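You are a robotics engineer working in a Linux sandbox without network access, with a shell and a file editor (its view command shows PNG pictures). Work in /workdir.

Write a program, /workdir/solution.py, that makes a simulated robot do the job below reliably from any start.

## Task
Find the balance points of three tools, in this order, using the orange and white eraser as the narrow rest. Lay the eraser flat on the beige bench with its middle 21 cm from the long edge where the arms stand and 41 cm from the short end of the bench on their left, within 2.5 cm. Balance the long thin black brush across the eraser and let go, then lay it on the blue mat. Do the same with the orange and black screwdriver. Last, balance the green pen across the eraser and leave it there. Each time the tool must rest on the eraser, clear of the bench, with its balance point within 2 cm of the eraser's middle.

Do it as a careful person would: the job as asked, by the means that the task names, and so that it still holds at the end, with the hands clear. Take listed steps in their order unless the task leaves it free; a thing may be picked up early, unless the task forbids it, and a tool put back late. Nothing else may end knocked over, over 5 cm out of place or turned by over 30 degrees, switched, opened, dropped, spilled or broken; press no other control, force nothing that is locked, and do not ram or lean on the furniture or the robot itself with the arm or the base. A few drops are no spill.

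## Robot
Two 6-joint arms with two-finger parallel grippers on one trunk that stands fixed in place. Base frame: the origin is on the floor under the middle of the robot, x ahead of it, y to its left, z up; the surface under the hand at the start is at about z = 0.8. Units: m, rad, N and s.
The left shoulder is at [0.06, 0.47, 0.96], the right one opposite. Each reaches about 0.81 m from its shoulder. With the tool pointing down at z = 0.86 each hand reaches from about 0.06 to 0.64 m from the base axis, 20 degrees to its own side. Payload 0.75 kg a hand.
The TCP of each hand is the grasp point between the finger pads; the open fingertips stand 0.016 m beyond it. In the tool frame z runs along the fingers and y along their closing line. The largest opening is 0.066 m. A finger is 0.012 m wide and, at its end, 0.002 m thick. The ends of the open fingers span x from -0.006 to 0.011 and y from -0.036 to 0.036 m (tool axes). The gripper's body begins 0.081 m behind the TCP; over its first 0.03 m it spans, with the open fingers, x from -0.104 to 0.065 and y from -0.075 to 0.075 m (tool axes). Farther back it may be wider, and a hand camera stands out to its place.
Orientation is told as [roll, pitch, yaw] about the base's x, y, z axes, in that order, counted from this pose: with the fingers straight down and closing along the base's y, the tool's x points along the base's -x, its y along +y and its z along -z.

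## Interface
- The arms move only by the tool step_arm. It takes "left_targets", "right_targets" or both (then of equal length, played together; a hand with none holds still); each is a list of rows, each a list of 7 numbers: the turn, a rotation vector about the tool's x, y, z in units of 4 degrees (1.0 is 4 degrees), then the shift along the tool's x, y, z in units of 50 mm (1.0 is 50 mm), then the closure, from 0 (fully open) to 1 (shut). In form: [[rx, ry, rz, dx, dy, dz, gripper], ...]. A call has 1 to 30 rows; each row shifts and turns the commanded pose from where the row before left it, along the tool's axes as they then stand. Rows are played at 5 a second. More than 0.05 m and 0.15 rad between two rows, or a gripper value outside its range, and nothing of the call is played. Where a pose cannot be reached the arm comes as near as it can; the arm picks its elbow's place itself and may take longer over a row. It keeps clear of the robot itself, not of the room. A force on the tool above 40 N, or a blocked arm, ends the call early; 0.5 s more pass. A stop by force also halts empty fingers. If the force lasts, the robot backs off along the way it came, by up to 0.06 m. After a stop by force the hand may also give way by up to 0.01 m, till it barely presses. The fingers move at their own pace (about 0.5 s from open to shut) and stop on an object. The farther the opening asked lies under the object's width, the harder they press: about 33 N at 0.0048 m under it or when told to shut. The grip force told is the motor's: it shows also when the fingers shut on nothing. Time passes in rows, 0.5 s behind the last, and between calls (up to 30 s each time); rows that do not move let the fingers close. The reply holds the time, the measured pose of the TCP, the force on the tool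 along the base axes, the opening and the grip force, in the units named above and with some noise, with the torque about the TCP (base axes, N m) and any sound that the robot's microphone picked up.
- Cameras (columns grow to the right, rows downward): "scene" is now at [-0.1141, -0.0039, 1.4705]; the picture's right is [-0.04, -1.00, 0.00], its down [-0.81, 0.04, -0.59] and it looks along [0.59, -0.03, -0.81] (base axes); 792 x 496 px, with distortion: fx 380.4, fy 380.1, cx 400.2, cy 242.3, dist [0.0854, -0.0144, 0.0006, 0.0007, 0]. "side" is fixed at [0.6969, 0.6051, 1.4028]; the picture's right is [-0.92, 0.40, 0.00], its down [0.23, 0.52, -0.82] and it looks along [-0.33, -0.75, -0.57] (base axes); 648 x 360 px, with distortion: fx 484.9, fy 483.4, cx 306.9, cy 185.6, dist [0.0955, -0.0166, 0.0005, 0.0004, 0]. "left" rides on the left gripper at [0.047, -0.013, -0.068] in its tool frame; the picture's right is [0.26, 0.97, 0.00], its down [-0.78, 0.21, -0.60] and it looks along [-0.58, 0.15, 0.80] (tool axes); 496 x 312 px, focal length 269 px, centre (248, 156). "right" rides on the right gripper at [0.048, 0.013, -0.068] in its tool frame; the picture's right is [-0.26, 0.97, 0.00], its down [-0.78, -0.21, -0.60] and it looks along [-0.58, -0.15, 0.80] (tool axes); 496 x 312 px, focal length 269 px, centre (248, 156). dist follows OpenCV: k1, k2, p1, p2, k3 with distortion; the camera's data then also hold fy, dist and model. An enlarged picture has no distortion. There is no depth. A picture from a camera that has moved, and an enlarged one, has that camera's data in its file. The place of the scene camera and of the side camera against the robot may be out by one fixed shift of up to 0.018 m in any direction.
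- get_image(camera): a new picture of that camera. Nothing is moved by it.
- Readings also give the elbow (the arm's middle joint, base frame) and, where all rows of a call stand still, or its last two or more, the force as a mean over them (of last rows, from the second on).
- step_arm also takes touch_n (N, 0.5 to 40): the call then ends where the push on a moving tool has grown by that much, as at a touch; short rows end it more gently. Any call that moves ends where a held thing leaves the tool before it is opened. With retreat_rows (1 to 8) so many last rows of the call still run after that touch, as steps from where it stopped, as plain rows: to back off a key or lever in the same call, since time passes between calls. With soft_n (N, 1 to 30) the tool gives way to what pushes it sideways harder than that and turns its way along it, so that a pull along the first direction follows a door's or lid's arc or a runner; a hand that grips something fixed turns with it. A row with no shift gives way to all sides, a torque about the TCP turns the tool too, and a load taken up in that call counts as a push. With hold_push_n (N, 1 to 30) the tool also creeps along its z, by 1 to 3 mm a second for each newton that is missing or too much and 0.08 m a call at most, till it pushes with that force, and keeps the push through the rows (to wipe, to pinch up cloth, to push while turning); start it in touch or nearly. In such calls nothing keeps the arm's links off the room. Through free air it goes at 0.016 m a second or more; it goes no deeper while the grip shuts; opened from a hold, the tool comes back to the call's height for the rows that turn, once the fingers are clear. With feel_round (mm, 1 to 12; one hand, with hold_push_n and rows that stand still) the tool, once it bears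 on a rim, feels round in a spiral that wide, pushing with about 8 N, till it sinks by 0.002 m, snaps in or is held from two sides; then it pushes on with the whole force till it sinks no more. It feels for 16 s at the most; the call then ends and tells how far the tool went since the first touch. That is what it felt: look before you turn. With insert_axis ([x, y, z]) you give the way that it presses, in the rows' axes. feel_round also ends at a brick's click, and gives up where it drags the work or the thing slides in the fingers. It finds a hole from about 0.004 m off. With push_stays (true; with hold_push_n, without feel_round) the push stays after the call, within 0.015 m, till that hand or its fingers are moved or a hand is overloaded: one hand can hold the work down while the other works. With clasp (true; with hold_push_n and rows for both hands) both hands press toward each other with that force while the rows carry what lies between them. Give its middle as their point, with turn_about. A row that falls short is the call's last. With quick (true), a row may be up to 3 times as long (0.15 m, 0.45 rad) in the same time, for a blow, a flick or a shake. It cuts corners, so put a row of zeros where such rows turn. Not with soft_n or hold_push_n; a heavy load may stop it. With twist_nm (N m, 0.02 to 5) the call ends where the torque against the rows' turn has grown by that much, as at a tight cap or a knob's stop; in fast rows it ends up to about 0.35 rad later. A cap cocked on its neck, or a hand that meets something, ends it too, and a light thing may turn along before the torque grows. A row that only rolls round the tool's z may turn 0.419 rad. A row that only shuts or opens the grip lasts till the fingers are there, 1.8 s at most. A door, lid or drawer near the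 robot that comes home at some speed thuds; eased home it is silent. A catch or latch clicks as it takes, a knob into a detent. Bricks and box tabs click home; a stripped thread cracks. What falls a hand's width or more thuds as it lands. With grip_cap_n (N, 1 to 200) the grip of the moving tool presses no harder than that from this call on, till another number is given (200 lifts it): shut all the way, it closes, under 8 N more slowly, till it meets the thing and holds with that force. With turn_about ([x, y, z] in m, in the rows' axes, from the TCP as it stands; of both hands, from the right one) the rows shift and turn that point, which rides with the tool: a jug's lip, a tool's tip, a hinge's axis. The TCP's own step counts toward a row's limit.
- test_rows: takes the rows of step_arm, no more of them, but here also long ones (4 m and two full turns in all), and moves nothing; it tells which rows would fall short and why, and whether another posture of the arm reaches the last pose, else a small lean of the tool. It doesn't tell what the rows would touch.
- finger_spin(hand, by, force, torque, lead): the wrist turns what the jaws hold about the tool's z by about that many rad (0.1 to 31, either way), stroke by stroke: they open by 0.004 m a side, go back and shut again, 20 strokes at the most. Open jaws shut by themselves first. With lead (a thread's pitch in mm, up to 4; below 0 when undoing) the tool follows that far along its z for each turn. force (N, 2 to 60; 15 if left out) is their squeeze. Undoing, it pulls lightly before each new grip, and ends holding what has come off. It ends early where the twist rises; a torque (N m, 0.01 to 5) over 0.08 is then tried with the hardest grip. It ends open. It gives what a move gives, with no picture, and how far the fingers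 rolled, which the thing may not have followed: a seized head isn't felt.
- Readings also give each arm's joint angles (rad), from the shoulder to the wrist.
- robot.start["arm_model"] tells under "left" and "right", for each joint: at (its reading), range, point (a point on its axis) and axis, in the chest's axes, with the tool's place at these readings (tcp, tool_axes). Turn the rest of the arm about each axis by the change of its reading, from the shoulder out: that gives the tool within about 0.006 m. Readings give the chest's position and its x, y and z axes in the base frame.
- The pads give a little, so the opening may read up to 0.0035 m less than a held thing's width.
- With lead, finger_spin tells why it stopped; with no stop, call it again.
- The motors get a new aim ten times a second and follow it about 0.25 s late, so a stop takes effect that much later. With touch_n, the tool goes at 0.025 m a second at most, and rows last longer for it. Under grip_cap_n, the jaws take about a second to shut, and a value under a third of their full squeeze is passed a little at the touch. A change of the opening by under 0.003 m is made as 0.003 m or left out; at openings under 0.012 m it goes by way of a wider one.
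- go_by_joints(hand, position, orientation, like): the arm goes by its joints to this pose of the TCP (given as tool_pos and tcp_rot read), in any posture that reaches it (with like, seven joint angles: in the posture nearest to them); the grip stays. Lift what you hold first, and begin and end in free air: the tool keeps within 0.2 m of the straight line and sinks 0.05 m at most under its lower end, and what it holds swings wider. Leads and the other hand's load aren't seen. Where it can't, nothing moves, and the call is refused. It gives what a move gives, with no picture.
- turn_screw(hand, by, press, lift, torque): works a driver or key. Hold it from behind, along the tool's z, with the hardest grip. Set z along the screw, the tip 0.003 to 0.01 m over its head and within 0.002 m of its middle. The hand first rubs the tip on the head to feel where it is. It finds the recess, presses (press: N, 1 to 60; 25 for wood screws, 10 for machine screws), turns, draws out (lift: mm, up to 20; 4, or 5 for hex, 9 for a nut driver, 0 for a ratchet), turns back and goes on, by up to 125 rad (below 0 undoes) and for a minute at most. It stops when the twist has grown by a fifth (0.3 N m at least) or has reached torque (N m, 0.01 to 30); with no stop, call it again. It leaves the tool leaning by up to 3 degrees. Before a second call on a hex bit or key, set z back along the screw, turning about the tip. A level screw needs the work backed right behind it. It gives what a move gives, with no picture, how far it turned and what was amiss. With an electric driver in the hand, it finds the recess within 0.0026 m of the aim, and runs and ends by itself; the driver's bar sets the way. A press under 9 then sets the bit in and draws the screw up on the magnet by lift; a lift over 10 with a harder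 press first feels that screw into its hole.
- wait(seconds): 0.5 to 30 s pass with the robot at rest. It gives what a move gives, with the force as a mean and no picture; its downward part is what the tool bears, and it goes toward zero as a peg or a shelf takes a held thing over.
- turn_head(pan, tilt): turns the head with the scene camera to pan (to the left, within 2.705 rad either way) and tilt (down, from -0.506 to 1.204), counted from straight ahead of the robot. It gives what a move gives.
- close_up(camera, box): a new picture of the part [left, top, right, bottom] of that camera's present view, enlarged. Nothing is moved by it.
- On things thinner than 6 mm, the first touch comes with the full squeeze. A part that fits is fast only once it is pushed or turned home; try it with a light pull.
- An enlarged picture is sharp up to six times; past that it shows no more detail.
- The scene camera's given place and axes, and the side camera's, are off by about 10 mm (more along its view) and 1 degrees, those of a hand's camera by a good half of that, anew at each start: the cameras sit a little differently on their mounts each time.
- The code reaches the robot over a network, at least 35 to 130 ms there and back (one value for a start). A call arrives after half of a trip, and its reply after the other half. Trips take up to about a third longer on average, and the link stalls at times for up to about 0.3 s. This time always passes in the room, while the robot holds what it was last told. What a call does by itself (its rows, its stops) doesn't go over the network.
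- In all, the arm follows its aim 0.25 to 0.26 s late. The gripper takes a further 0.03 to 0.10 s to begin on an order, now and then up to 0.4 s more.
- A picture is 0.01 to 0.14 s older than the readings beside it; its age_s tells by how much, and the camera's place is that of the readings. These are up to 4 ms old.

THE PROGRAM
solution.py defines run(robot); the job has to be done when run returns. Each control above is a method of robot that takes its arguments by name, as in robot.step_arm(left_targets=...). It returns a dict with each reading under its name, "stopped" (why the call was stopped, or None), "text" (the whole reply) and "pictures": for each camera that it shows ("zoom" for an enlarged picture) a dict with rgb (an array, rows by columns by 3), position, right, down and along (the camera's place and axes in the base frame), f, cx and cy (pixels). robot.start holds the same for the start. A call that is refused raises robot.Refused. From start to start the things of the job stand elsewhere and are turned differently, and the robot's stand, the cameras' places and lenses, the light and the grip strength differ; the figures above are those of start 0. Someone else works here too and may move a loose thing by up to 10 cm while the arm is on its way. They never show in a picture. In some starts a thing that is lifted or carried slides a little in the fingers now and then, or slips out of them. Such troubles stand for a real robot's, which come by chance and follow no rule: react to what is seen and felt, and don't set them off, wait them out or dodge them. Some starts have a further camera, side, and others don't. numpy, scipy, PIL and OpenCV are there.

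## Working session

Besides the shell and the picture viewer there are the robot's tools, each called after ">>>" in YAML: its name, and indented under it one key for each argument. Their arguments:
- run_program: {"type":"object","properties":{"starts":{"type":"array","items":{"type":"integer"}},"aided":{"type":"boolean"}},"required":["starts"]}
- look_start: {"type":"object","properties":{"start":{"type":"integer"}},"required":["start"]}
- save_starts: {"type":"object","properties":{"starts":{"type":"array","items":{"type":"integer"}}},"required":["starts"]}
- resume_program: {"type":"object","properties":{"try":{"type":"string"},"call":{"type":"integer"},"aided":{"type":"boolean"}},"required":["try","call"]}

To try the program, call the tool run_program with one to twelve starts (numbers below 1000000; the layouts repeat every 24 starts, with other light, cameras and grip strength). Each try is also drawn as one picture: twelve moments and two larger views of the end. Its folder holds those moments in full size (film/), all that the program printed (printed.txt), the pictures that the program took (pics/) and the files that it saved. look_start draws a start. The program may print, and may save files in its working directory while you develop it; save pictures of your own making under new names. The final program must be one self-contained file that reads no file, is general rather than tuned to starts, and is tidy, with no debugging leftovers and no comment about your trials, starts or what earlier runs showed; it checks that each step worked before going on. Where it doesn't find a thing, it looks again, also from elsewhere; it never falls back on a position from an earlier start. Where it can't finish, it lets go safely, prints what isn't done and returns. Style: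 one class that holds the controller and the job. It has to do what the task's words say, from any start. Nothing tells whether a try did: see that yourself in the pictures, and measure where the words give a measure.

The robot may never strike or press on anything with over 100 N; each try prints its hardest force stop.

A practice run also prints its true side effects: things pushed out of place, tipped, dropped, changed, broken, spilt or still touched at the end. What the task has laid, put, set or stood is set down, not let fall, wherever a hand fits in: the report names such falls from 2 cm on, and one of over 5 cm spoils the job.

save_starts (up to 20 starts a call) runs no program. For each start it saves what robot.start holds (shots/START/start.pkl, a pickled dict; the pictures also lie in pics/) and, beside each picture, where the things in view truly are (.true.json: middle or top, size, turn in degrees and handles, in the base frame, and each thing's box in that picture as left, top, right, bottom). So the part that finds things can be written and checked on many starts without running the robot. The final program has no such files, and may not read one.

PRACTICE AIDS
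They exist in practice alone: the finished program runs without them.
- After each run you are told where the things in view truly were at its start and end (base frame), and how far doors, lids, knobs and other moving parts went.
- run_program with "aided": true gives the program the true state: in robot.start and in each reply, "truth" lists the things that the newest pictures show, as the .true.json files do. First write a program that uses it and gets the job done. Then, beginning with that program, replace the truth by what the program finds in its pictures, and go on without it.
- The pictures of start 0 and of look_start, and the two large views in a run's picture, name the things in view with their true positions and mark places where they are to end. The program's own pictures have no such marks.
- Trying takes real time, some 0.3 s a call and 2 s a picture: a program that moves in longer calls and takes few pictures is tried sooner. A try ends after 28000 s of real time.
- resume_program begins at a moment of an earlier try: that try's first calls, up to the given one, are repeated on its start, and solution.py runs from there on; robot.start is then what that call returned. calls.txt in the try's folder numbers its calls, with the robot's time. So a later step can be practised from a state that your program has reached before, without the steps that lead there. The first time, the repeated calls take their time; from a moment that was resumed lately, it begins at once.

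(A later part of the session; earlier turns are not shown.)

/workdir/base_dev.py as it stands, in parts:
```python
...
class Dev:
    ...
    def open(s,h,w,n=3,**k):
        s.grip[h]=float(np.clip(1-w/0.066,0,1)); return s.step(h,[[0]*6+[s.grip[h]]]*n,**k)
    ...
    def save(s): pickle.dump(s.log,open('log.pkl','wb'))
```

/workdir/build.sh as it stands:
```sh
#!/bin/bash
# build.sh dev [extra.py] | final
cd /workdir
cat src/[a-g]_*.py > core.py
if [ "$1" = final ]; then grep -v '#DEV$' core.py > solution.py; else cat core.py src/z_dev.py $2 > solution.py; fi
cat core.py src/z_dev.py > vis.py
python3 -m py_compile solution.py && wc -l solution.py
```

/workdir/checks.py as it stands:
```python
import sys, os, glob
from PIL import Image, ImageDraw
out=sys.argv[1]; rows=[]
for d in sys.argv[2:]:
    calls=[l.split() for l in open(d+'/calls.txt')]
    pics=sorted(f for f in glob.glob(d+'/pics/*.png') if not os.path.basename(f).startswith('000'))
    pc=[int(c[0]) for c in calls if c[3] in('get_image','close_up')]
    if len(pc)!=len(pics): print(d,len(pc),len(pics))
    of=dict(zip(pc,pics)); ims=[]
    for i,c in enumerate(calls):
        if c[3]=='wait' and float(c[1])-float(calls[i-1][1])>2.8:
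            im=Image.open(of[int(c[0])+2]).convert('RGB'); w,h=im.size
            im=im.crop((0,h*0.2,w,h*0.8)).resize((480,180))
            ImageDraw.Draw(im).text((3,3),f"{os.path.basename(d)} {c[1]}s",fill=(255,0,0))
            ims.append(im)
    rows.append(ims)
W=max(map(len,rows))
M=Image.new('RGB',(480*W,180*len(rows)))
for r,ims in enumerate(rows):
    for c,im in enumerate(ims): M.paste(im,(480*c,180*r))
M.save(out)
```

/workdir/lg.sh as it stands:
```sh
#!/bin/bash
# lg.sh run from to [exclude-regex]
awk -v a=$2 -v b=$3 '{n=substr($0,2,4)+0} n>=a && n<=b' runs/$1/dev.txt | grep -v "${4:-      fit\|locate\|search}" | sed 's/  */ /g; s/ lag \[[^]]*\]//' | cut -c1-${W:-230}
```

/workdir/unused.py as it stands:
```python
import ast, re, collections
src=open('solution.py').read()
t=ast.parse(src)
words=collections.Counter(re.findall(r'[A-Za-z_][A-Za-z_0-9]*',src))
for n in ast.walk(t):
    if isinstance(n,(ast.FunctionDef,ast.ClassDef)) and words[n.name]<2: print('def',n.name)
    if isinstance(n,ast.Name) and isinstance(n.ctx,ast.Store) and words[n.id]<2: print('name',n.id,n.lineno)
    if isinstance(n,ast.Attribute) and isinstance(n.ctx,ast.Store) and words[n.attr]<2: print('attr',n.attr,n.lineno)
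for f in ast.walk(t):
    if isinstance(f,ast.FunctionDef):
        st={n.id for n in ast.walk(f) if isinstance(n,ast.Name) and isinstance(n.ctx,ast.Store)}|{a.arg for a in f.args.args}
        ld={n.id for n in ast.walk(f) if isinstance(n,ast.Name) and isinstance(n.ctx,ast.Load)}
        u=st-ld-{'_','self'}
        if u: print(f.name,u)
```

```bash
cd /workdir && W=210 ./lg.sh 022_start47 200 222; python - <<'E'
import subprocess
E
grep -n "left the tool" -B8 -A6 runs/022_start40/dev.txt | grep -v "  fit\|locate\|search" | cut -c1-220
```

```text
[201 197] pre-grip left w60.0 g0.4 tips 2.9 F[0.6, 0.5, 2.2] screwdriver [532. 32.7 812.9] h179.2 p-3.6 ERR [ 2. -6.3 -2.1] h-0.8 tilt 0 [0.8, 0.831] TRUE [0.53, 0.039, 0.815] 180.0 eraser [0.421, -0.197, 0.806
[203 200] gripped left w5.1 g21.5 tips 3.0 F[-10.9, 17.7, 0.7] screwdriver [531. 32.7 812.9] h179.1 p-3.5 ERR [ 2. -6.3 -2.1] h-0.9 tilt 0 [0.8, 0.831] inhand [-42.5 0. 32. ] [ -0. -24.1] TRUE [0.529, 0.039, 0.
[204 201] move left by [ 0. 0. 16.] err [-1.2 0.9 -4.1] [-0.3 0.4 0.1] tips 14.8 F[-0.8, 1.0, -8.2] w5.1
[205 201] look left screwdriver [528.4 33.4 826. ] h178.9 p-4.1 ERR [ 0.4 -6.6 -1. ] h-1.1 tilt 0 [0.811, 0.843] inhand [-41.8 -0.1 30.1] [ 0.1 -23.3]
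[206 201] look scene MISSED screwdriver [528.4 33.4 826. ] h178.9 p-4.1 ERR [ 0.4 -6.6 -1. ] h-1.1 tilt 0 [0.811, 0.843] inhand [-41.8 -0.1 30.1] [ 0.1 -23.3]
[207 203] move left by [ 0.1 0.1 13.6] err [-0.1 -1.5 0. ] [ 0.2 0.2 -0.3] tips 28.6 F[-1.6, 1.1, -9.2] w5.1
[208 208] move left by [-167.4 -106. -0. ] err [-0.1 0.4 -3.7] [ 0.3 0.4 -0.1] tips 24.9 F[-9.6, 18.5, 2.3] w5.1
[209 208] look left screwdriver [ 309.1 -123.2 835.3] h89.4 p-2.9 ERR [-1.9 -6.2 -1.7] h-0.6 tilt 2 [0.819, 0.854] inhand [-41.6 -0.2 29.6] [ 0.1 -23.4]
[210 208] look scene screwdriver [ 310.1 -122.1 836.4] h89.5 p-3.0 ERR [-0.9 -5.1 -0.6] h-0.5 tilt 2 [0.819, 0.854] inhand [-41.5 -0.2 29.4] [ 0. -23.5]
[211 210] move left by [ -0.7 -2.1 -20.2] err [ 0.3 0.5 -2.1] [-0.1 0.2 -0.1] tips 3.5 F[3.0, -3.0, 6.8] w5.1
[212 211] move left by [-0.3 -0.5 2.1] err [-1.2 1. -2.4] [ 0.4 0.4 -0.2] tips 3.2 F[0.5, -1.3, -7.0] w5.1
[213 212] move left by [ 1.2 -1. 2.4] err [-1.5 1.1 -2.3] [0.4 0.5 0.1] tips 3.3 F[3.3, -4.9, -8.8] w5.1
[214 213] move left by [ 1.5 -1.1 2.3] err [-0.8 0.3 -0.2] [0.2 0.2 0.2] tips 5.4 F[2.7, -4.4, -7.9] w5.1
[215 214] move left by [ 0.8 -0.3 -2.5] err [ 0.9 -2.6 0.5] [-0.3 -0.7 -0.1] tips 3.4 F[2.3, -4.2, 5.8] w5.1
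[216 215] move left by [-0.9 2.6 -2.5] err [ 0.8 -2.5 2.5] [-0.3 -0.6 0.4] tips 3.4 F[0.8, -4.7, 4.7] w5.1
[217 216] move left by [-0.8 2.5 -2.5] err [ 0.6 -1. 2.4] [-0.3 -0.1 -0.3] tips 3.3 F[-0.3, 0.3, 6.2] w5.1
[219 217] set left w5.1 g20.6 tips 3.3 F[-7.7, 13.1, 0.0] screwdriver [ 309.7 -124.5 814. ] h89.7 p-3.1 ERR [-1.3 -5.5 -1. ] h-1.3 tilt 3 [0.799, 0.832] inhand [-41.5 -0.2 29.4] [ 0. -23.5] TRUE [0.311, -0.119,
[221 218] loosed left w14.1 g0.1 tips 3.5 F[0.8, -1.0, 1.2] screwdriver [ 309.7 -124.5 812.7] h89.7 p-3.4 ERR [-0.3 -5.5 -2.3] h-1.3 tilt 0 [0.8, 0.831] TRUE [0.31, -0.119, 0.815] 91.0 eraser [0.421, -0.197, 0.
85-[ 37    39]   look right eraser [264.    6.8 822.2] h-179.4 p0.4 ERR [ 3.  -2.2  1.2] h-0.4 tilt 0 [0.815, 0.827] inhand [-13.   -0.1  11. ] [-0.6 -0.3]
88-[ 38    39]   look scene MISSED eraser [264.    6.8 822.2] h-179.4 p0.4 ERR [ 3.  -2.2  1.2] h-0.4 tilt 0 [0.815, 0.827] inhand [-13.   -0.1  11. ] [-0.6 -0.3]
89-[ 39    40]     move right by [-0.1 -0.   1.8] err [-0.3 -1.5 -0.4] [ 0.1 -0.  -0. ] tips 18.5 F[9.5, 22.0, -3.8] lag [-1.6 42.7  6.8  2.  -4.7 -1.9] w21.1
90:[ 40    42] !! stopped in row 6 (right hand): the held thing left the tool; the commanded pose is now the measured one ['stopped in row 6 (right hand): the held thing left the tool; the commanded pose is now the measu
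91-[ 42    44]  loosed right w14.0 g0.0 tips 18.5 F[-7.0, -12.1, -1.8] eraser [337.3 -43.8 806.1] h-179.5 p0.0 ERR [ 33.3 -22.8   0.1] h13.5 tilt 0 [0.8, 0.812] TRUE [0.304, -0.021, 0.806] 167.0 eraser [0.304, -0.021, 0.
92-[ 44    45]  opened right w50.0 g0.0 tips 18.5 F[-1.3, -0.6, 0.5] eraser [337.3 -43.8 806.1] h-179.5 p0.0 ERR [ 33.3 -22.8   0.1] h13.5 tilt 0 [0.8, 0.812] TRUE [0.304, -0.021, 0.806] 167.0 eraser [0.304, -0.021, 0.80
93-[ 45    47]     move right by [ 0.  0. 40.] err [ 2.5  2.9 10.3] [-1.2 -0.9  0.1] tips 68.1 F[-1.7, -2.8, -9.2] lag [-0.1 28.1  6.9  1.4 -6.   0. ] w50.0
94-[ 46    48]     move right by [ 0.   0.  35.1] err [ 0.3  1.5 11.4] [-1.6 -0.7 -0.2] tips 114.6 F[-1.7, -2.5, -9.1] lag [ -0.2  20.   18.1   0.1 -15.2  -2.6] w50.0
95-[ 47    50] SURVEY
96-[ 48    54]     move right by [ -66.8 -511.8  116.5] err [-1.1  0.4 -2.1] [-1.3 -0.7 -0.2] tips 231.0 F[-8.7, 4.9, -9.3] lag [-21.9   0.4  21.9  26.4 -13.4 -26.4] w65.9
```

```bash
cd /workdir && ./build.sh final && awk 'length>120' solution.py; python unused.py; grep -n "dev\|DEV\|open(\|truth\|pickle\|import " solution.py; python -m pyflakes solution.py 2>&1 | head; tail -8 solution.py | cat -A | tail -8; cp solution.py final_023.py; cp -r src src_023
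```

```text
1378 solution.py
def __init__
spot_goals {'name'}
7:import itertools
8:from collections import Counter
9:from types import SimpleNamespace
11:import cv2
12:import numpy as np
13:from scipy.spatial import cKDTree
14:from scipy.spatial.transform import Rotation
python3.13: No module named pyflakes
                self.park(hand)$
        except (RuntimeError, self.robot.Refused) as setback:$
            print(f"Setback: {setback}.")$
        print("Not done: " + "; ".join(self.undone()) + ".")$
$
$
def run(robot):$
    BalanceJob(robot).run()$
```

>>> run_program:
  starts: [119,114,104,112,121,123,125,127,129,131,133,135]

```text
start 119: the program ran to its end; ended at 329 s after 285 calls; force stops 0; side effects: none; picture: runs/023_start119/film.png
truly, at the start (base frame, m): eraser middle [0.313, -0.228, 0.806], turned 180.0 degrees; test bench top [0.61, -0.65, 0.8], turned 180.0 degrees; flux brush middle [0.547, -0.029, 0.804], turned 180.0 degrees; rework mat top [0.751, -0.198, 0.802], turned -25.0 degrees; cross screwdriver middle [0.53, 0.039, 0.815], turned 180.0 degrees; pen middle [0.425, -0.302, 0.805], turned 180.0 degrees
truly, at the end (base frame, m): eraser middle [0.419, -0.196, 0.806], turned -180.0 degrees; test bench top [0.61, -0.65, 0.8], turned 180.0 degrees; flux brush middle [0.685, -0.198, 0.807], turned -161.0 degrees; rework mat top [0.751, -0.197, 0.802], turned -25.0 degrees; cross screwdriver middle [0.772, -0.217, 0.818], turned 20.0 degrees; pen middle [0.417, -0.197, 0.817], turned -90.0 degrees; small board tray middle [0.612, -0.575, 0.832], turned 180.0 degrees
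truly, parts that move: tray clamp air switch turns from 0 (shut) to 90 (open) degrees: 0 at the start, 0 to 0 on the way, 0 at the end; spray bottle trigger turns from 0 (shut) to 20 (open) degrees: -0 at the start, -0 to -0 on the way, -0 at the end; main switch turns from 0 (shut) to 90 (open) degrees: 90 at the start, 90 to 90 on the way, 90 at the end
The brush balances 80 mm from its tip.
The screwdriver balances 119 mm from its tip.
The pen balances 71 mm from its tip.
Done: the brush and the screwdriver lie on the mat, and the pen is balanced.

start 114: the program ran to its end; ended at 334 s after 289 calls; force stops 0; side effects: none; picture: runs/023_start114/film.png
truly, at the start (base frame, m): eraser middle [0.276, -0.03, 0.806], turned 180.0 degrees; test bench top [0.61, -0.45, 0.8], turned 180.0 degrees; flux brush middle [0.295, 0.202, 0.804], turned 180.0 degrees; rework mat top [0.64, 0.138, 0.802], turned -1.0 degrees; cross screwdriver middle [0.408, 0.374, 0.815], turned 180.0 degrees; pen middle [0.431, -0.103, 0.805], turned 180.0 degrees; rework mat middle [0.64, 0.138, 0.801], turned -1.0 degrees
truly, at the end (base frame, m): eraser middle [0.417, 0.0, 0.806], turned 179.0 degrees; test bench top [0.61, -0.45, 0.8], turned 180.0 degrees; flux brush middle [0.601, 0.108, 0.807], turned 150.0 degrees; rework mat top [0.64, 0.138, 0.802], turned -1.0 degrees; cross screwdriver middle [0.631, 0.187, 0.818], turned 165.0 degrees; pen middle [0.417, 0.0, 0.817], turned -91.0 degrees; near tester power switch middle [0.566, -0.773, 0.936], turned to 90.0 degrees (shut 0.0, open 90.0)
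truly, parts that move: near tester start button slides from 0 (shut) to 4 (open) mm: -0 at the start, -0 to -0 on the way, -0 at the end; near tester reset button slides from 0 (shut) to 4 (open) mm: -0 at the start, -0 to -0 on the way, -0 at the end; near tester power switch turns from 0 (shut) to 90 (open) degrees: 90 at the start, 90 to 90 on the way, 90 at the end; spray bottle trigger turns from 0 (shut) to 20 (open) degrees: -0 at the start, -0 to -0 on the way, -0 at the end
The brush balances 80 mm from its tip.
The screwdriver balances 119 mm from its tip.
The pen balances 71 mm from its tip.
Done: the brush and the screwdriver lie on the mat, and the pen is balanced.

start 104: the program ran to its end; ended at 357 s after 299 calls; force stops 0; side effects: none; picture: runs/023_start104/film.png
truly, at the start (base frame, m): eraser middle [0.235, -0.065, 0.806], turned 180.0 degrees; test bench top [0.61, -0.55, 0.8], turned 180.0 degrees; flux brush middle [0.523, 0.048, 0.804], turned 180.0 degrees; rework mat top [0.747, -0.129, 0.802], turned 84.0 degrees; cross screwdriver middle [0.375, 0.134, 0.815], turned 180.0 degrees; pen middle [0.289, -0.286, 0.805], turned 180.0 degrees
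truly, at the end (base frame, m): eraser middle [0.42, -0.098, 0.806], turned 180.0 degrees; test bench top [0.61, -0.55, 0.8], turned 180.0 degrees; flux brush middle [0.729, -0.197, 0.807], turned 24.0 degrees; rework mat top [0.747, -0.129, 0.802], turned 84.0 degrees; cross screwdriver middle [0.736, -0.136, 0.818], turned 24.0 degrees; pen middle [0.417, -0.097, 0.817], turned -89.0 degrees; small board tray middle [0.612, -0.475, 0.832], turned 180.0 degrees
truly, parts that move: tray clamp air switch turns from 0 (shut) to 90 (open) degrees: 0 at the start, 0 to 0 on the way, 0 at the end; main switch turns from 0 (shut) to 90 (open) degrees: 90 at the start, 90 to 90 on the way, 90 at the end
The brush balances 82 mm from its tip.
The screwdriver balances 119 mm from its tip.
The pen balances 70 mm from its tip.
Done: the brush and the screwdriver lie on the mat, and the pen is balanced.

start 112: the program ran to its end; ended at 423 s after 378 calls; force stops 0; side effects: none; picture: runs/023_start112/film.png
truly, at the start (base frame, m): eraser middle [0.261, 0.011, 0.806], turned 180.0 degrees; test bench top [0.61, -0.55, 0.8], turned 180.0 degrees; flux brush middle [0.517, 0.035, 0.804], turned 180.0 degrees; rework mat top [0.681, -0.149, 0.802], turned -65.0 degrees; cross screwdriver middle [0.335, 0.148, 0.815], turned 180.0 degrees; pen middle [0.452, -0.217, 0.805], turned 180.0 degrees; rework mat middle [0.681, -0.149, 0.801], turned -65.0 degrees; small board tray middle [0.612, -0.475, 0.832], turned 180.0 degrees
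truly, at the end (base frame, m): eraser middle [0.419, -0.101, 0.806], turned 180.0 degrees; test bench top [0.61, -0.55, 0.8], turned 180.0 degrees; flux brush middle [0.7, -0.193, 0.807], turned 25.0 degrees; rework mat top [0.681, -0.148, 0.802], turned -65.0 degrees; cross screwdriver middle [0.655, -0.094, 0.818], turned 55.0 degrees; pen middle [0.415, -0.101, 0.817], turned -90.0 degrees; small board tray middle [0.612, -0.475, 0.832], turned 180.0 degrees
truly, parts that move: tray clamp air switch turns from 0 (shut) to 90 (open) degrees: 0 at the start, 0 to 0 on the way, 0 at the end; main switch turns from 0 (shut) to 90 (open) degrees: 90 at the start, 90 to 90 on the way, 90 at the end
Setback: the eraser has moved.
Setback: the left arm stopped: stopped in row 5 (left hand): the held thing left the tool; the commanded pose is now the measured one.
The brush balances 82 mm from its tip.
The screwdriver balances 119 mm from its tip.
The pen balances 71 mm from its tip.
Done: the brush and the screwdriver lie on the mat, and the pen is balanced.

start 121: the program ran to its end; ended at 373 s after 317 calls; force stops 0; side effects: none; picture: runs/023_start121/film.png
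truly, at the start (base frame, m): eraser middle [0.348, -0.079, 0.806], turned 180.0 degrees; test bench top [0.61, -0.6, 0.8], turned 180.0 degrees; flux brush middle [0.36, 0.01, 0.804], turned 180.0 degrees; rework mat top [0.624, -0.1, 0.802], turned 153.0 degrees; cross screwdriver middle [0.4, 0.247, 0.815], turned 180.0 degrees; pen middle [0.277, -0.381, 0.805], turned 180.0 degrees; rework mat middle [0.624, -0.1, 0.801], turned 153.0 degrees
truly, at the end (base frame, m): eraser middle [0.418, -0.146, 0.806], turned 180.0 degrees; test bench top [0.61, -0.6, 0.8], turned 180.0 degrees; flux brush middle [0.637, -0.139, 0.807], turned -162.0 degrees; rework mat top [0.624, -0.1, 0.802], turned 153.0 degrees; cross screwdriver middle [0.598, -0.088, 0.818], turned 17.0 degrees; pen middle [0.413, -0.142, 0.816], turned -90.0 degrees; small board tray middle [0.612, -0.525, 0.832], turned 180.0 degrees
truly, parts that move: tray clamp air switch turns from 0 (shut) to 90 (open) degrees: 0 at the start, 0 to 0 on the way, 0 at the end
The brush balances 81 mm from its tip.
Setback: the left arm stopped: stopped in row 7 (left hand): the held thing left the tool; the commanded pose is now the measured one.
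Setback: the screwdriver isn't in the fingers.
The screwdriver balances 119 mm from its tip.
The pen balances 67 mm from its tip.
Done: the brush and the screwdriver lie on the mat, and the pen is balanced.

start 123: the program ran to its end; ended at 384 s after 327 calls; force stops 0; side effects: none; picture: runs/023_start123/film.png
truly, at the start (base frame, m): eraser middle [0.368, -0.057, 0.806], turned 180.0 degrees; test bench top [0.61, -0.55, 0.8], turned 180.0 degrees; flux brush middle [0.306, 0.007, 0.804], turned 180.0 degrees; rework mat top [0.584, -0.167, 0.802], turned -87.0 degrees; cross screwdriver middle [0.442, 0.086, 0.815], turned 180.0 degrees; pen middle [0.396, -0.323, 0.805], turned 180.0 degrees; rework mat middle [0.584, -0.167, 0.801], turned -87.0 degrees; small board tray middle [0.612, -0.475, 0.832], turned 180.0 degrees
truly, at the end (base frame, m): eraser middle [0.421, -0.096, 0.806], turned -179.0 degrees; test bench top [0.61, -0.55, 0.8], turned 180.0 degrees; flux brush middle [0.611, -0.191, 0.807], turned -119.0 degrees; rework mat top [0.58, -0.165, 0.802], turned -88.0 degrees; cross screwdriver middle [0.537, -0.166, 0.818], turned 77.0 degrees; pen middle [0.418, -0.097, 0.817], turned -89.0 degrees; small board tray middle [0.612, -0.475, 0.832], turned 180.0 degrees
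truly, parts that move: near tester start button slides from 0 (shut) to 4 (open) mm: -0 at the start, -0 to -0 on the way, -0 at the end; tray clamp air switch turns from 0 (shut) to 90 (open) degrees: 0 at the start, 0 to 0 on the way, 0 at the end; main switch turns from 0 (shut) to 90 (open) degrees: 90 at the start, 90 to 90 on the way, 90 at the end
The brush balances 79 mm from its tip.
The screwdriver balances 118 mm from its tip.
Setback: the mat has moved.
The pen balances 72 mm from its tip.
Done: the brush and the screwdriver lie on the mat, and the pen is balanced.

start 125: the program ran to its end; ended at 412 s after 354 calls; force stops 0; side effects: none; picture: runs/023_start125/film.png
truly, at the start (base frame, m): eraser middle [0.278, -0.068, 0.806], turned 180.0 degrees; test bench top [0.61, -0.55, 0.8], turned 180.0 degrees; flux brush middle [0.302, 0.03, 0.804], turned 180.0 degrees; rework mat top [0.611, -0.197, 0.802], turned -1.0 degrees; cross screwdriver middle [0.407, 0.259, 0.815], turned 180.0 degrees; pen middle [0.365, -0.187, 0.805], turned 180.0 degrees; rework mat middle [0.611, -0.197, 0.801], turned -1.0 degrees; small board tray middle [0.612, -0.475, 0.832], turned 180.0 degrees
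truly, at the end (base frame, m): eraser middle [0.419, -0.099, 0.806], turned 180.0 degrees; test bench top [0.61, -0.55, 0.8], turned 180.0 degrees; flux brush middle [0.573, -0.165, 0.807], turned -151.0 degrees; rework mat top [0.611, -0.197, 0.802], turned -1.0 degrees; cross screwdriver middle [0.609, -0.216, 0.818], turned 29.0 degrees; pen middle [0.416, -0.098, 0.817], turned -90.0 degrees; near tester start button middle [0.502, -0.882, 0.931], slid to -0.0 (shut 0.0, open 0.004); small board tray middle [0.612, -0.475, 0.832], turned 180.0 degrees
truly, parts that move: near tester start button slides from 0 (shut) to 4 (open) mm: -0 at the start, -0 to -0 on the way, -0 at the end; tray clamp air switch turns from 0 (shut) to 90 (open) degrees: 0 at the start, 0 to 0 on the way, 0 at the end; main switch turns from 0 (shut) to 90 (open) degrees: 90 at the start, 90 to 90 on the way, 90 at the end
The brush balances 81 mm from its tip.
The screwdriver balances 118 mm from its tip.
The pen balances 71 mm from its tip.
The pen balances 70 mm from its tip.
Done: the brush and the screwdriver lie on the mat, and the pen is balanced.

start 127: the program ran to its end; ended at 320 s after 286 calls; force stops 0; side effects: none; picture: runs/023_start127/film.png
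truly, at the start (base frame, m): eraser middle [0.251, 0.009, 0.806], turned 180.0 degrees; test bench top [0.61, -0.55, 0.8], turned 180.0 degrees; flux brush middle [0.279, -0.043, 0.804], turned 180.0 degrees; rework mat top [0.624, -0.127, 0.802], turned 113.0 degrees; cross screwdriver middle [0.523, 0.19, 0.815], turned 180.0 degrees; pen middle [0.299, -0.336, 0.805], turned 180.0 degrees; rework mat middle [0.624, -0.127, 0.801], turned 113.0 degrees
truly, at the end (base frame, m): eraser middle [0.418, -0.1, 0.806], turned 180.0 degrees; test bench top [0.61, -0.55, 0.8], turned 180.0 degrees; flux brush middle [0.661, -0.209, 0.807], turned -141.0 degrees; rework mat top [0.624, -0.127, 0.802], turned 114.0 degrees; cross screwdriver middle [0.61, -0.098, 0.819], turned 71.0 degrees; pen middle [0.415, -0.099, 0.817], turned -90.0 degrees; small board tray middle [0.612, -0.475, 0.832], turned 180.0 degrees; near tester start button middle [0.502, -0.882, 0.931], slid to -0.0 (shut 0.0, open 0.004)
truly, parts that move: tray clamp air switch turns from 0 (shut) to 90 (open) degrees: 0 at the start, 0 to 0 on the way, 0 at the end; main switch turns from 0 (shut) to 90 (open) degrees: 90 at the start, 90 to 90 on the way, 90 at the end; spray bottle trigger turns from 0 (shut) to 20 (open) degrees: -0 at the start, -0 to -0 on the way, -0 at the end; near tester start button slides from 0 (shut) to 4 (open) mm: -0 at the start, -0 to -0 on the way, -0 at the end
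The brush balances 80 mm from its tip.
The screwdriver balances 119 mm from its tip.
The pen balances 70 mm from its tip.
Done: the brush and the screwdriver lie on the mat, and the pen is balanced.

start 129: the program ran to its end; ended at 376 s after 316 calls; force stops 0; side effects: none; picture: runs/023_start129/film.png
truly, at the start (base frame, m): eraser middle [0.265, -0.104, 0.806], turned 180.0 degrees; test bench top [0.61, -0.65, 0.8], turned 180.0 degrees; flux brush middle [0.451, -0.008, 0.804], turned 180.0 degrees; rework mat top [0.661, -0.164, 0.802], turned 89.0 degrees; cross screwdriver middle [0.376, 0.115, 0.815], turned 180.0 degrees; pen middle [0.464, -0.422, 0.805], turned 180.0 degrees; rework mat middle [0.661, -0.164, 0.801], turned 89.0 degrees
truly, at the end (base frame, m): eraser middle [0.418, -0.198, 0.806], turned 180.0 degrees; test bench top [0.61, -0.65, 0.8], turned 180.0 degrees; flux brush middle [0.63, -0.143, 0.807], turned 44.0 degrees; rework mat top [0.661, -0.164, 0.802], turned 89.0 degrees; cross screwdriver middle [0.661, -0.193, 0.818], turned 44.0 degrees; pen middle [0.417, -0.199, 0.817], turned -90.0 degrees; small board tray middle [0.612, -0.575, 0.832], turned 180.0 degrees
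truly, parts that move: tray clamp air switch turns from 0 (shut) to 90 (open) degrees: 0 at the start, 0 to 0 on the way, 0 at the end
Setback: the brush isn't where it was.
The brush balances 80 mm from its tip.
The screwdriver balances 119 mm from its tip.
The pen balances 71 mm from its tip.
Done: the brush and the screwdriver lie on the mat, and the pen is balanced.

start 131: the program ran to its end; ended at 397 s after 341 calls; force stops 0; side effects: none; picture: runs/023_start131/film.png
truly, at the start (base frame, m): eraser middle [0.315, -0.142, 0.806], turned 180.0 degrees; test bench top [0.61, -0.55, 0.8], turned 180.0 degrees; flux brush middle [0.281, 0.16, 0.804], turned 180.0 degrees; rework mat top [0.621, -0.099, 0.802], turned 1.0 degrees; cross screwdriver middle [0.378, 0.09, 0.815], turned 180.0 degrees; pen middle [0.394, -0.181, 0.805], turned 180.0 degrees; rework mat middle [0.621, -0.099, 0.801], turned 1.0 degrees; small board tray middle [0.612, -0.475, 0.832], turned 180.0 degrees
truly, at the end (base frame, m): eraser middle [0.419, -0.098, 0.806], turned 180.0 degrees; test bench top [0.61, -0.55, 0.8], turned 180.0 degrees; flux brush middle [0.549, -0.06, 0.807], turned 47.0 degrees; rework mat top [0.621, -0.099, 0.802], turned 1.0 degrees; cross screwdriver middle [0.591, -0.1, 0.818], turned 46.0 degrees; pen middle [0.418, -0.099, 0.817], turned -90.0 degrees; near tester start button middle [0.502, -0.882, 0.931], slid to -0.0 (shut 0.0, open 0.004); small board tray middle [0.612, -0.475, 0.832], turned 180.0 degrees
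truly, parts that move: near tester start button slides from 0 (shut) to 4 (open) mm: -0 at the start, -0 to -0 on the way, -0 at the end
The brush balances 80 mm from its tip.
The screwdriver balances 119 mm from its tip.
The pen balances 71 mm from its tip.
Done: the brush and the screwdriver lie on the mat, and the pen is balanced.

start 133: the program ran to its end; ended at 314 s after 276 calls; force stops 0; side effects: none; picture: runs/023_start133/film.png
truly, at the start (base frame, m): eraser middle [0.24, -0.125, 0.806], turned 180.0 degrees; test bench top [0.61, -0.55, 0.8], turned 180.0 degrees; flux brush middle [0.424, 0.027, 0.804], turned 180.0 degrees; rework mat top [0.728, -0.118, 0.802], turned -88.0 degrees; cross screwdriver middle [0.482, 0.269, 0.815], turned 180.0 degrees; pen middle [0.385, -0.349, 0.805], turned 180.0 degrees; small board tray middle [0.612, -0.475, 0.832], turned 180.0 degrees
truly, at the end (base frame, m): eraser middle [0.419, -0.099, 0.806], turned -180.0 degrees; test bench top [0.61, -0.55, 0.8], turned 180.0 degrees; flux brush middle [0.686, -0.107, 0.807], turned -133.0 degrees; rework mat top [0.727, -0.117, 0.802], turned -88.0 degrees; cross screwdriver middle [0.728, -0.178, 0.818], turned 32.0 degrees; pen middle [0.417, -0.099, 0.817], turned -89.0 degrees; small board tray middle [0.612, -0.475, 0.832], turned 180.0 degrees
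truly, parts that move: tray clamp air switch turns from 0 (shut) to 90 (open) degrees: 0 at the start, 0 to 0 on the way, 0 at the end; spray bottle trigger turns from 0 (shut) to 20 (open) degrees: -0 at the start, -0 to -0 on the way, -0 at the end; main switch turns from 0 (shut) to 90 (open) degrees: 90 at the start, 90 to 90 on the way, 90 at the end
The brush balances 81 mm from its tip.
The screwdriver balances 117 mm from its tip.
The pen balances 71 mm from its tip.
Done: the brush and the screwdriver lie on the mat, and the pen is balanced.

start 135: the program ran to its end; ended at 305 s after 269 calls; force stops 0; side effects: none; picture: runs/023_start135/film.png
truly, at the start (base frame, m): eraser middle [0.333, -0.172, 0.806], turned -180.0 degrees; test bench top [0.61, -0.55, 0.8], turned -180.0 degrees; flux brush middle [0.303, 0.012, 0.804], turned -180.0 degrees; rework mat top [0.7, -0.141, 0.802], turned 114.0 degrees; cross screwdriver middle [0.297, 0.198, 0.815], turned -180.0 degrees; pen middle [0.384, -0.249, 0.805], turned -180.0 degrees; small board tray middle [0.612, -0.475, 0.832], turned 180.0 degrees; rework mat middle [0.7, -0.141, 0.801], turned 114.0 degrees
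truly, at the end (base frame, m): eraser middle [0.422, -0.099, 0.806], turned -180.0 degrees; test bench top [0.61, -0.55, 0.8], turned -180.0 degrees; flux brush middle [0.715, -0.192, 0.807], turned -156.0 degrees; rework mat top [0.702, -0.144, 0.802], turned 114.0 degrees; cross screwdriver middle [0.677, -0.088, 0.818], turned 54.0 degrees; pen middle [0.418, -0.097, 0.817], turned -89.0 degrees; small board tray middle [0.612, -0.475, 0.832], turned 180.0 degrees; near tester start button middle [0.502, -0.882, 0.931], slid to -0.0 (shut 0.0, open 0.004)
truly, parts that move: near tester start button slides from 0 (shut) to 4 (open) mm: -0 at the start, -0 to -0 on the way, -0 at the end; tray clamp air switch turns from 0 (shut) to 90 (open) degrees: 0 at the start, 0 to 0 on the way, 0 at the end; main switch turns from 0 (shut) to 90 (open) degrees: 90 at the start, 90 to 90 on the way, 90 at the end
The brush balances 80 mm from its tip.
The screwdriver balances 117 mm from its tip.
The pen balances 70 mm from its tip.
Done: the brush and the screwdriver lie on the mat, and the pen is balanced.
```

```bash
cd /workdir && python checks.py chk023a.png runs/023_start{119,114,104,112,121,123} && python checks.py chk023b.png runs/023_start{125,127,129,131,133,135}
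```

```text
(no output)
```

View /workdir/chk023a.png

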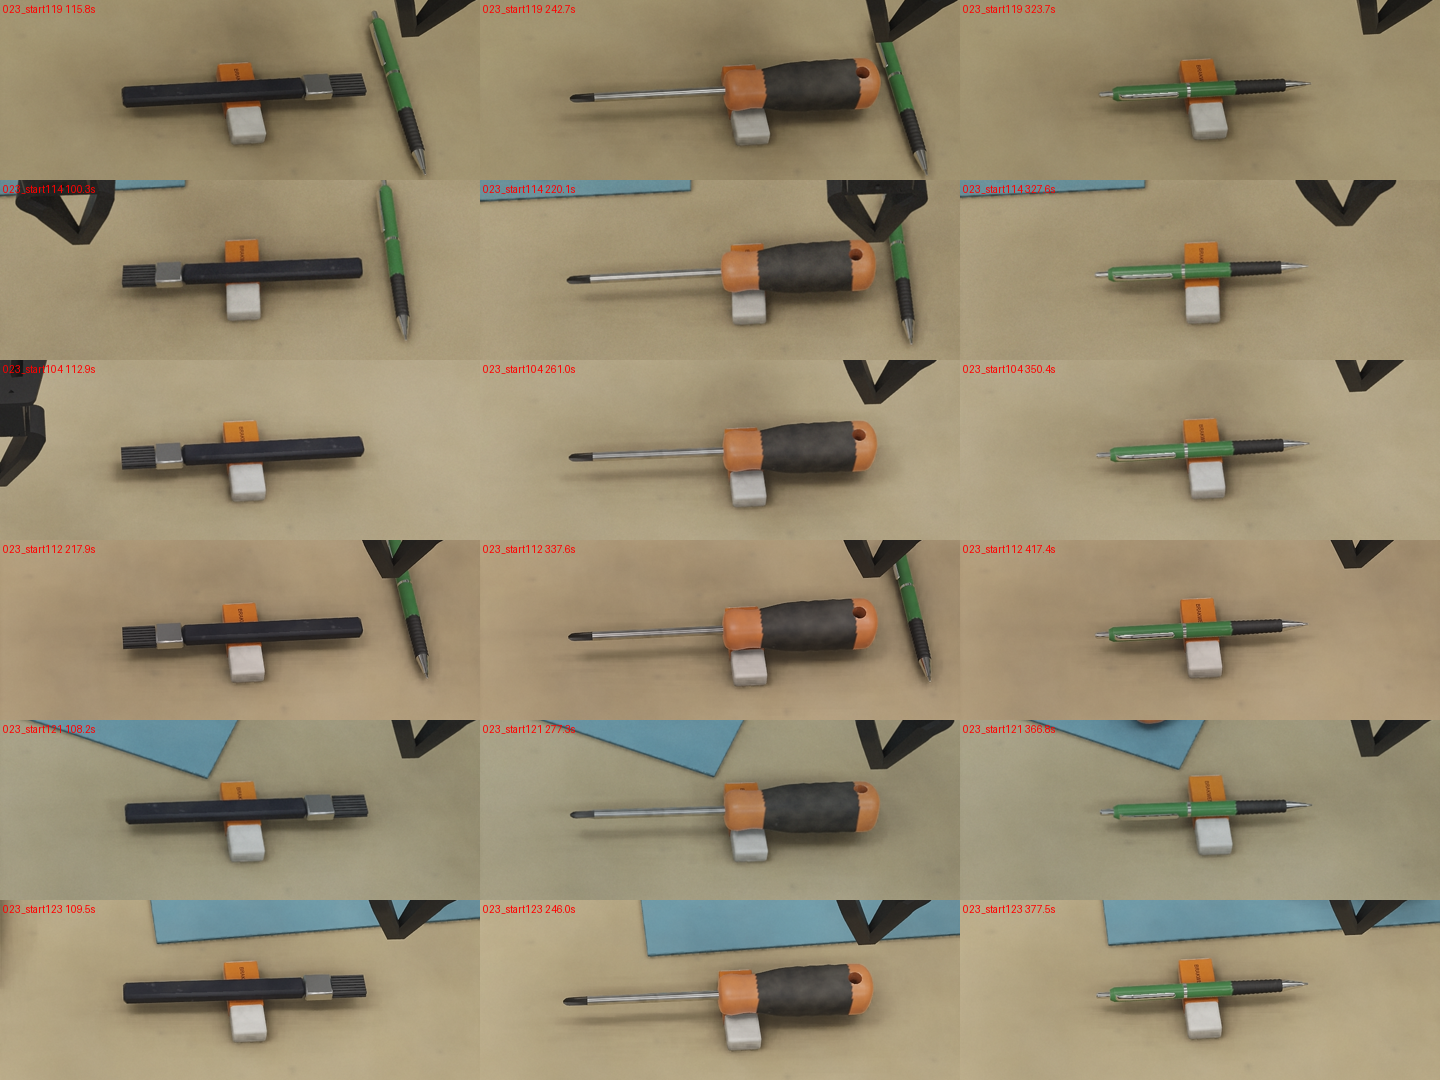

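View /workdir/chk023b.png

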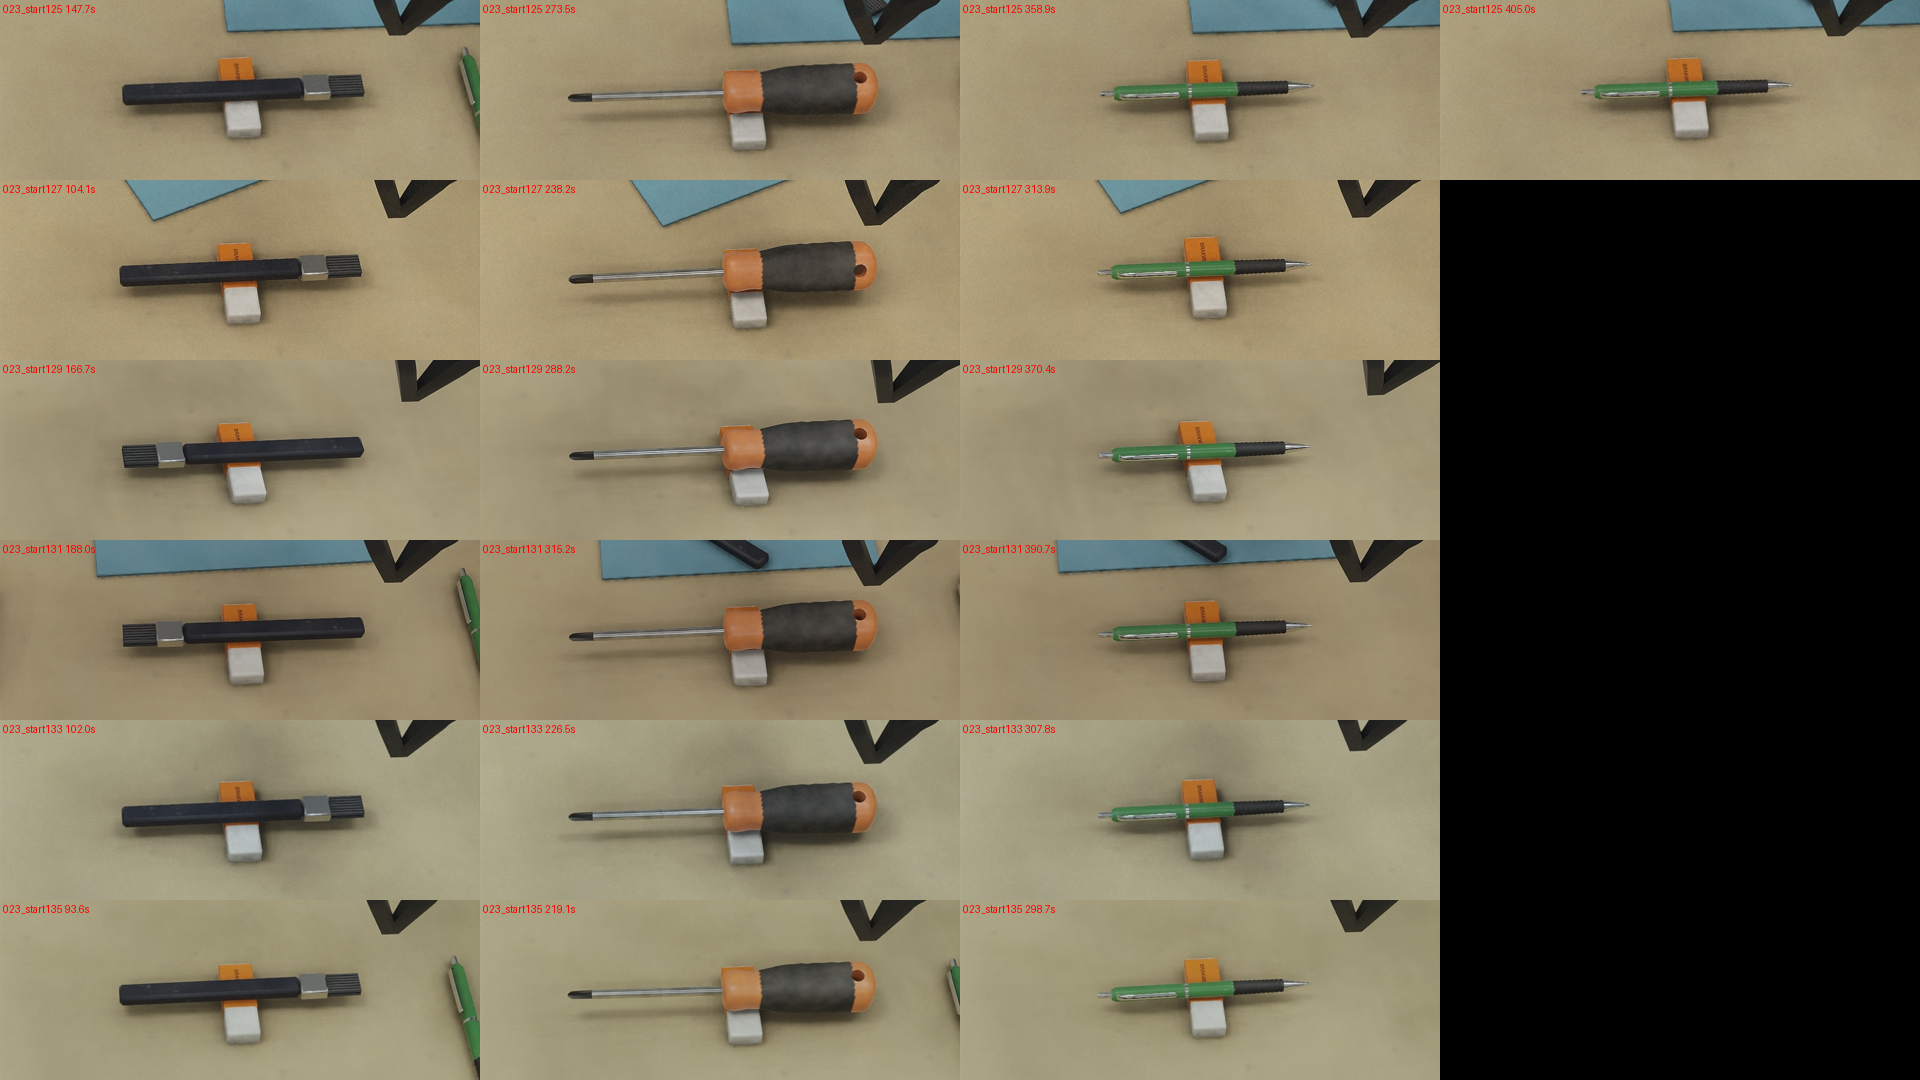

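```bash
cd /workdir && cat > seq.py <<'E'
import sys, os, glob
from PIL import Image, ImageDraw
d,a,b=sys.argv[1],float(sys.argv[2]),float(sys.argv[3]); cols=int(sys.argv[4]) if len(sys.argv)>4 else 4; W=1600//cols
calls=[l.split() for l in open(d+'/calls.txt')]
pics=sorted(f for f in glob.glob(d+'/pics/*.png') if not os.path.basename(f).startswith('000'))
pc=[c for c in calls if c[3] in('get_image','close_up')]
ims=[]
for c,f in zip(pc,pics):
    if a<=float(c[1])<=b:
        im=Image.open(f).convert('RGB').resize((W,int(W*.627))); ImageDraw.Draw(im).text((3,3),f"{c[0]} {c[1]}s {os.path.basename(f)}",fill=(255,0,0)); ims.append(im)
H=ims[0].size[1]; M=Image.new('RGB',(W*cols,H*((len(ims)+cols-1)//cols)))
for i,im in enumerate(ims): M.paste(im,(W*(i%cols),H*(i//cols)))
M.save('m.png'); print(len(ims))
E
python seq.py runs/023_start125 357 375; awk '$2>355 && $2<380' runs/023_start125/calls.txt | cut -c1-110
```

```text
9
302 355.3 s step_arm
303 358.9 s wait
304 359.0 s get_image
305 359.4 s close_up
306 363.5 s step_arm
307 364.4 s go_by_joints
308 364.5 s close_up
309 364.9 s close_up
310 365.3 s close_up
311 365.5 s close_up
312 365.8 s close_up
313 369.7 s step_arm
314 369.9 s get_image
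315 371.6 s step_arm
316 373.7 s step_arm
317 373.8 s get_image
318 375.5 s step_arm
319 375.6 s get_image
320 377.2 s step_arm
321 378.2 s step_arm
322 379.2 s step_arm
```

View /workdir/m.png

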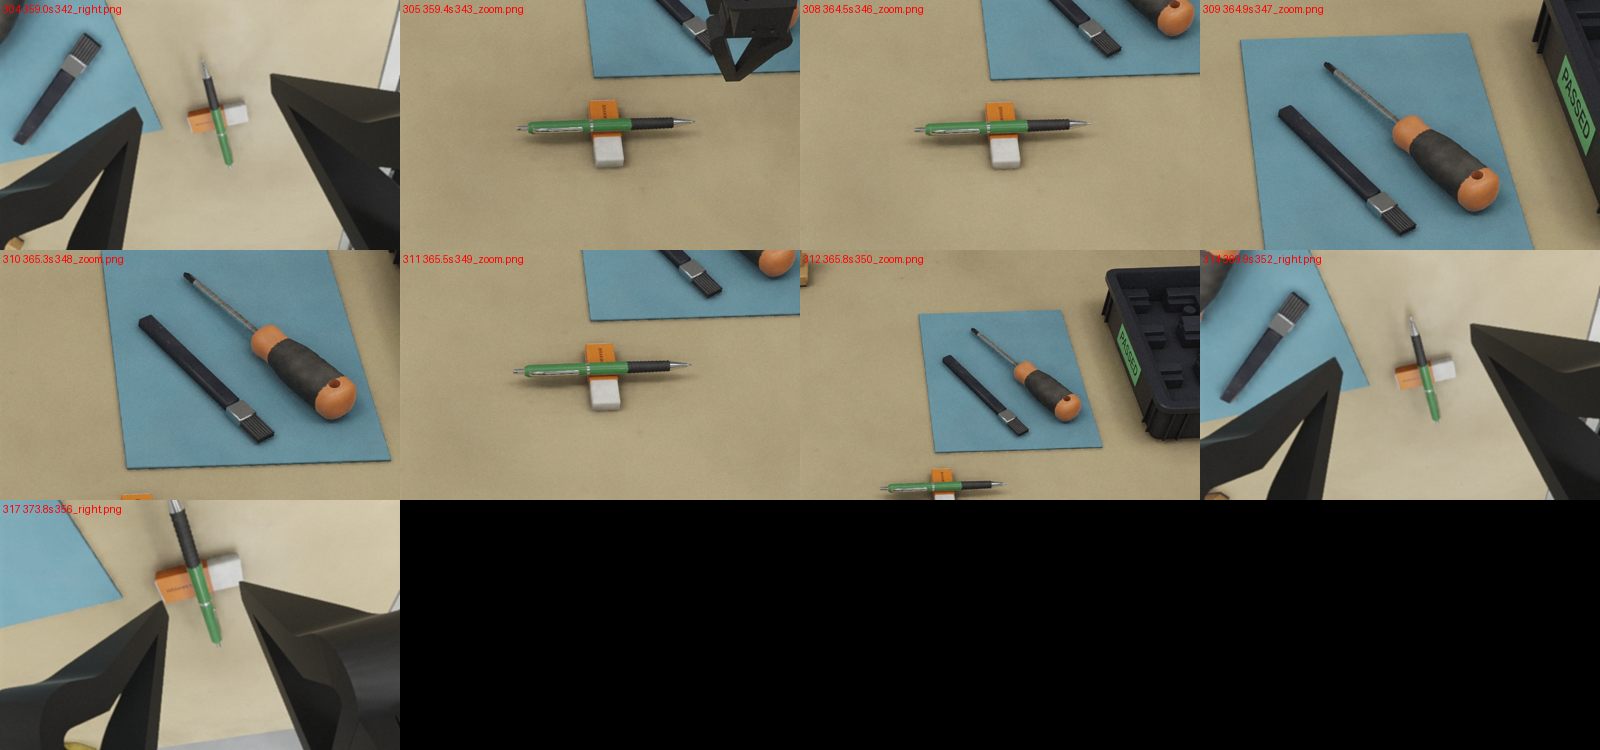

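```bash
cd /workdir && ls runs/023_start125 && python seq.py runs/023_start123 255 300
```

```text
calls.txt
film
film.png
pics
printed.txt
solution.py
14
```

View /workdir/m.png

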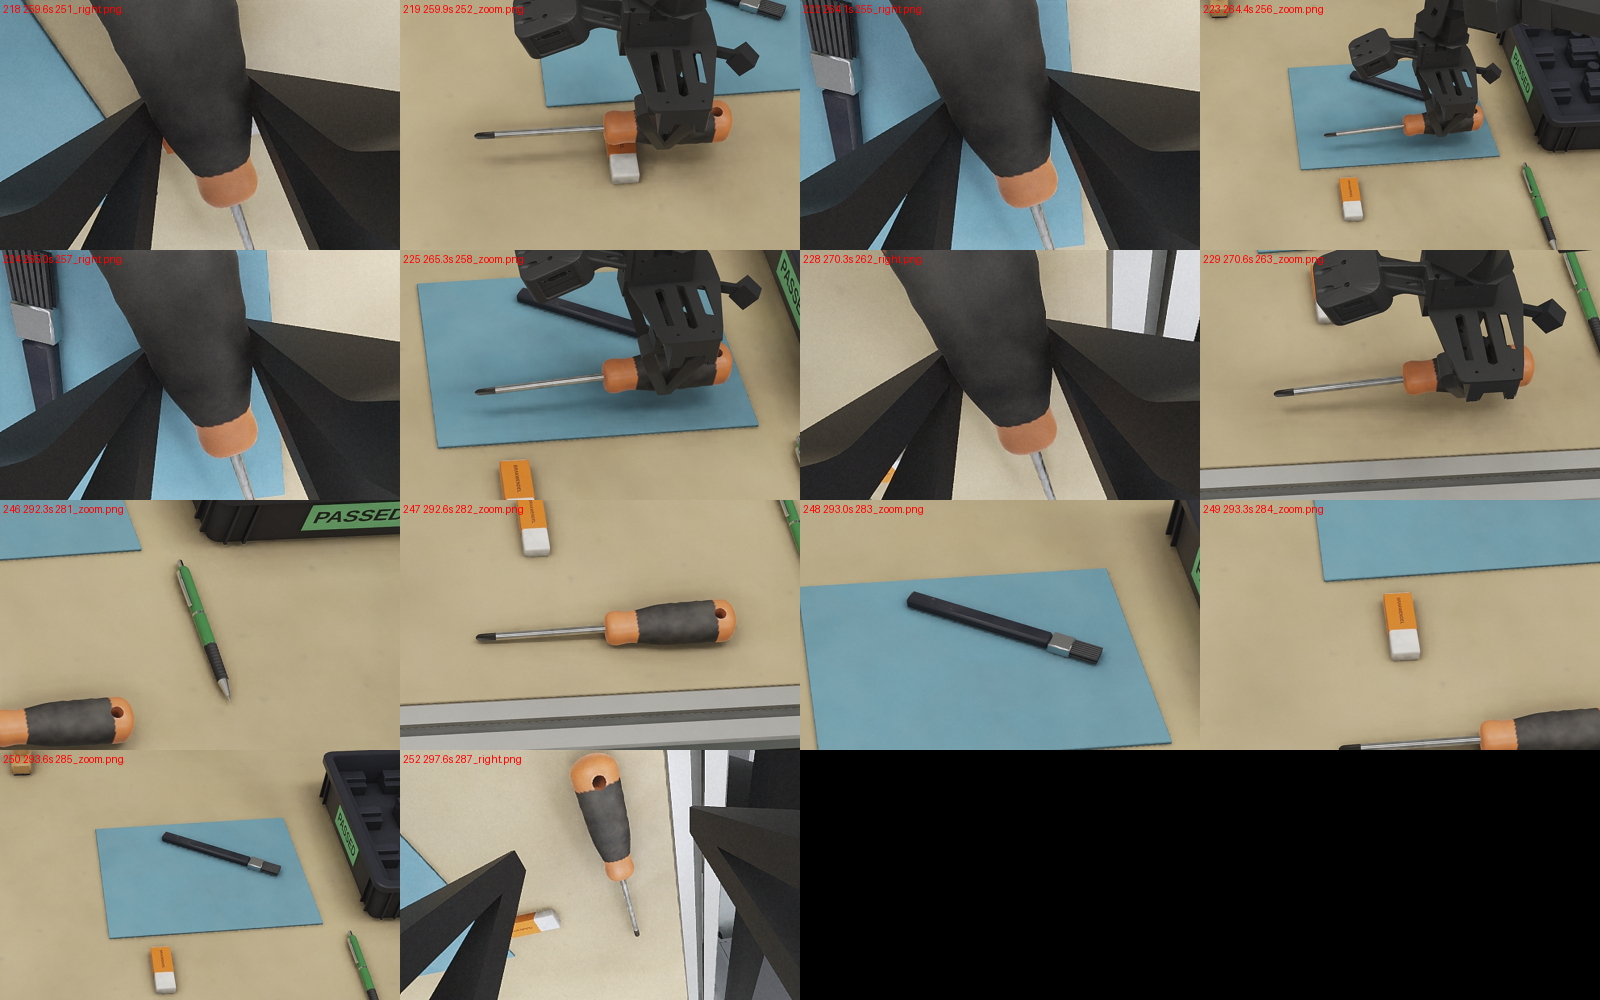

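```bash
cd /workdir && ./build.sh dev
```

```text
1476 solution.py
```

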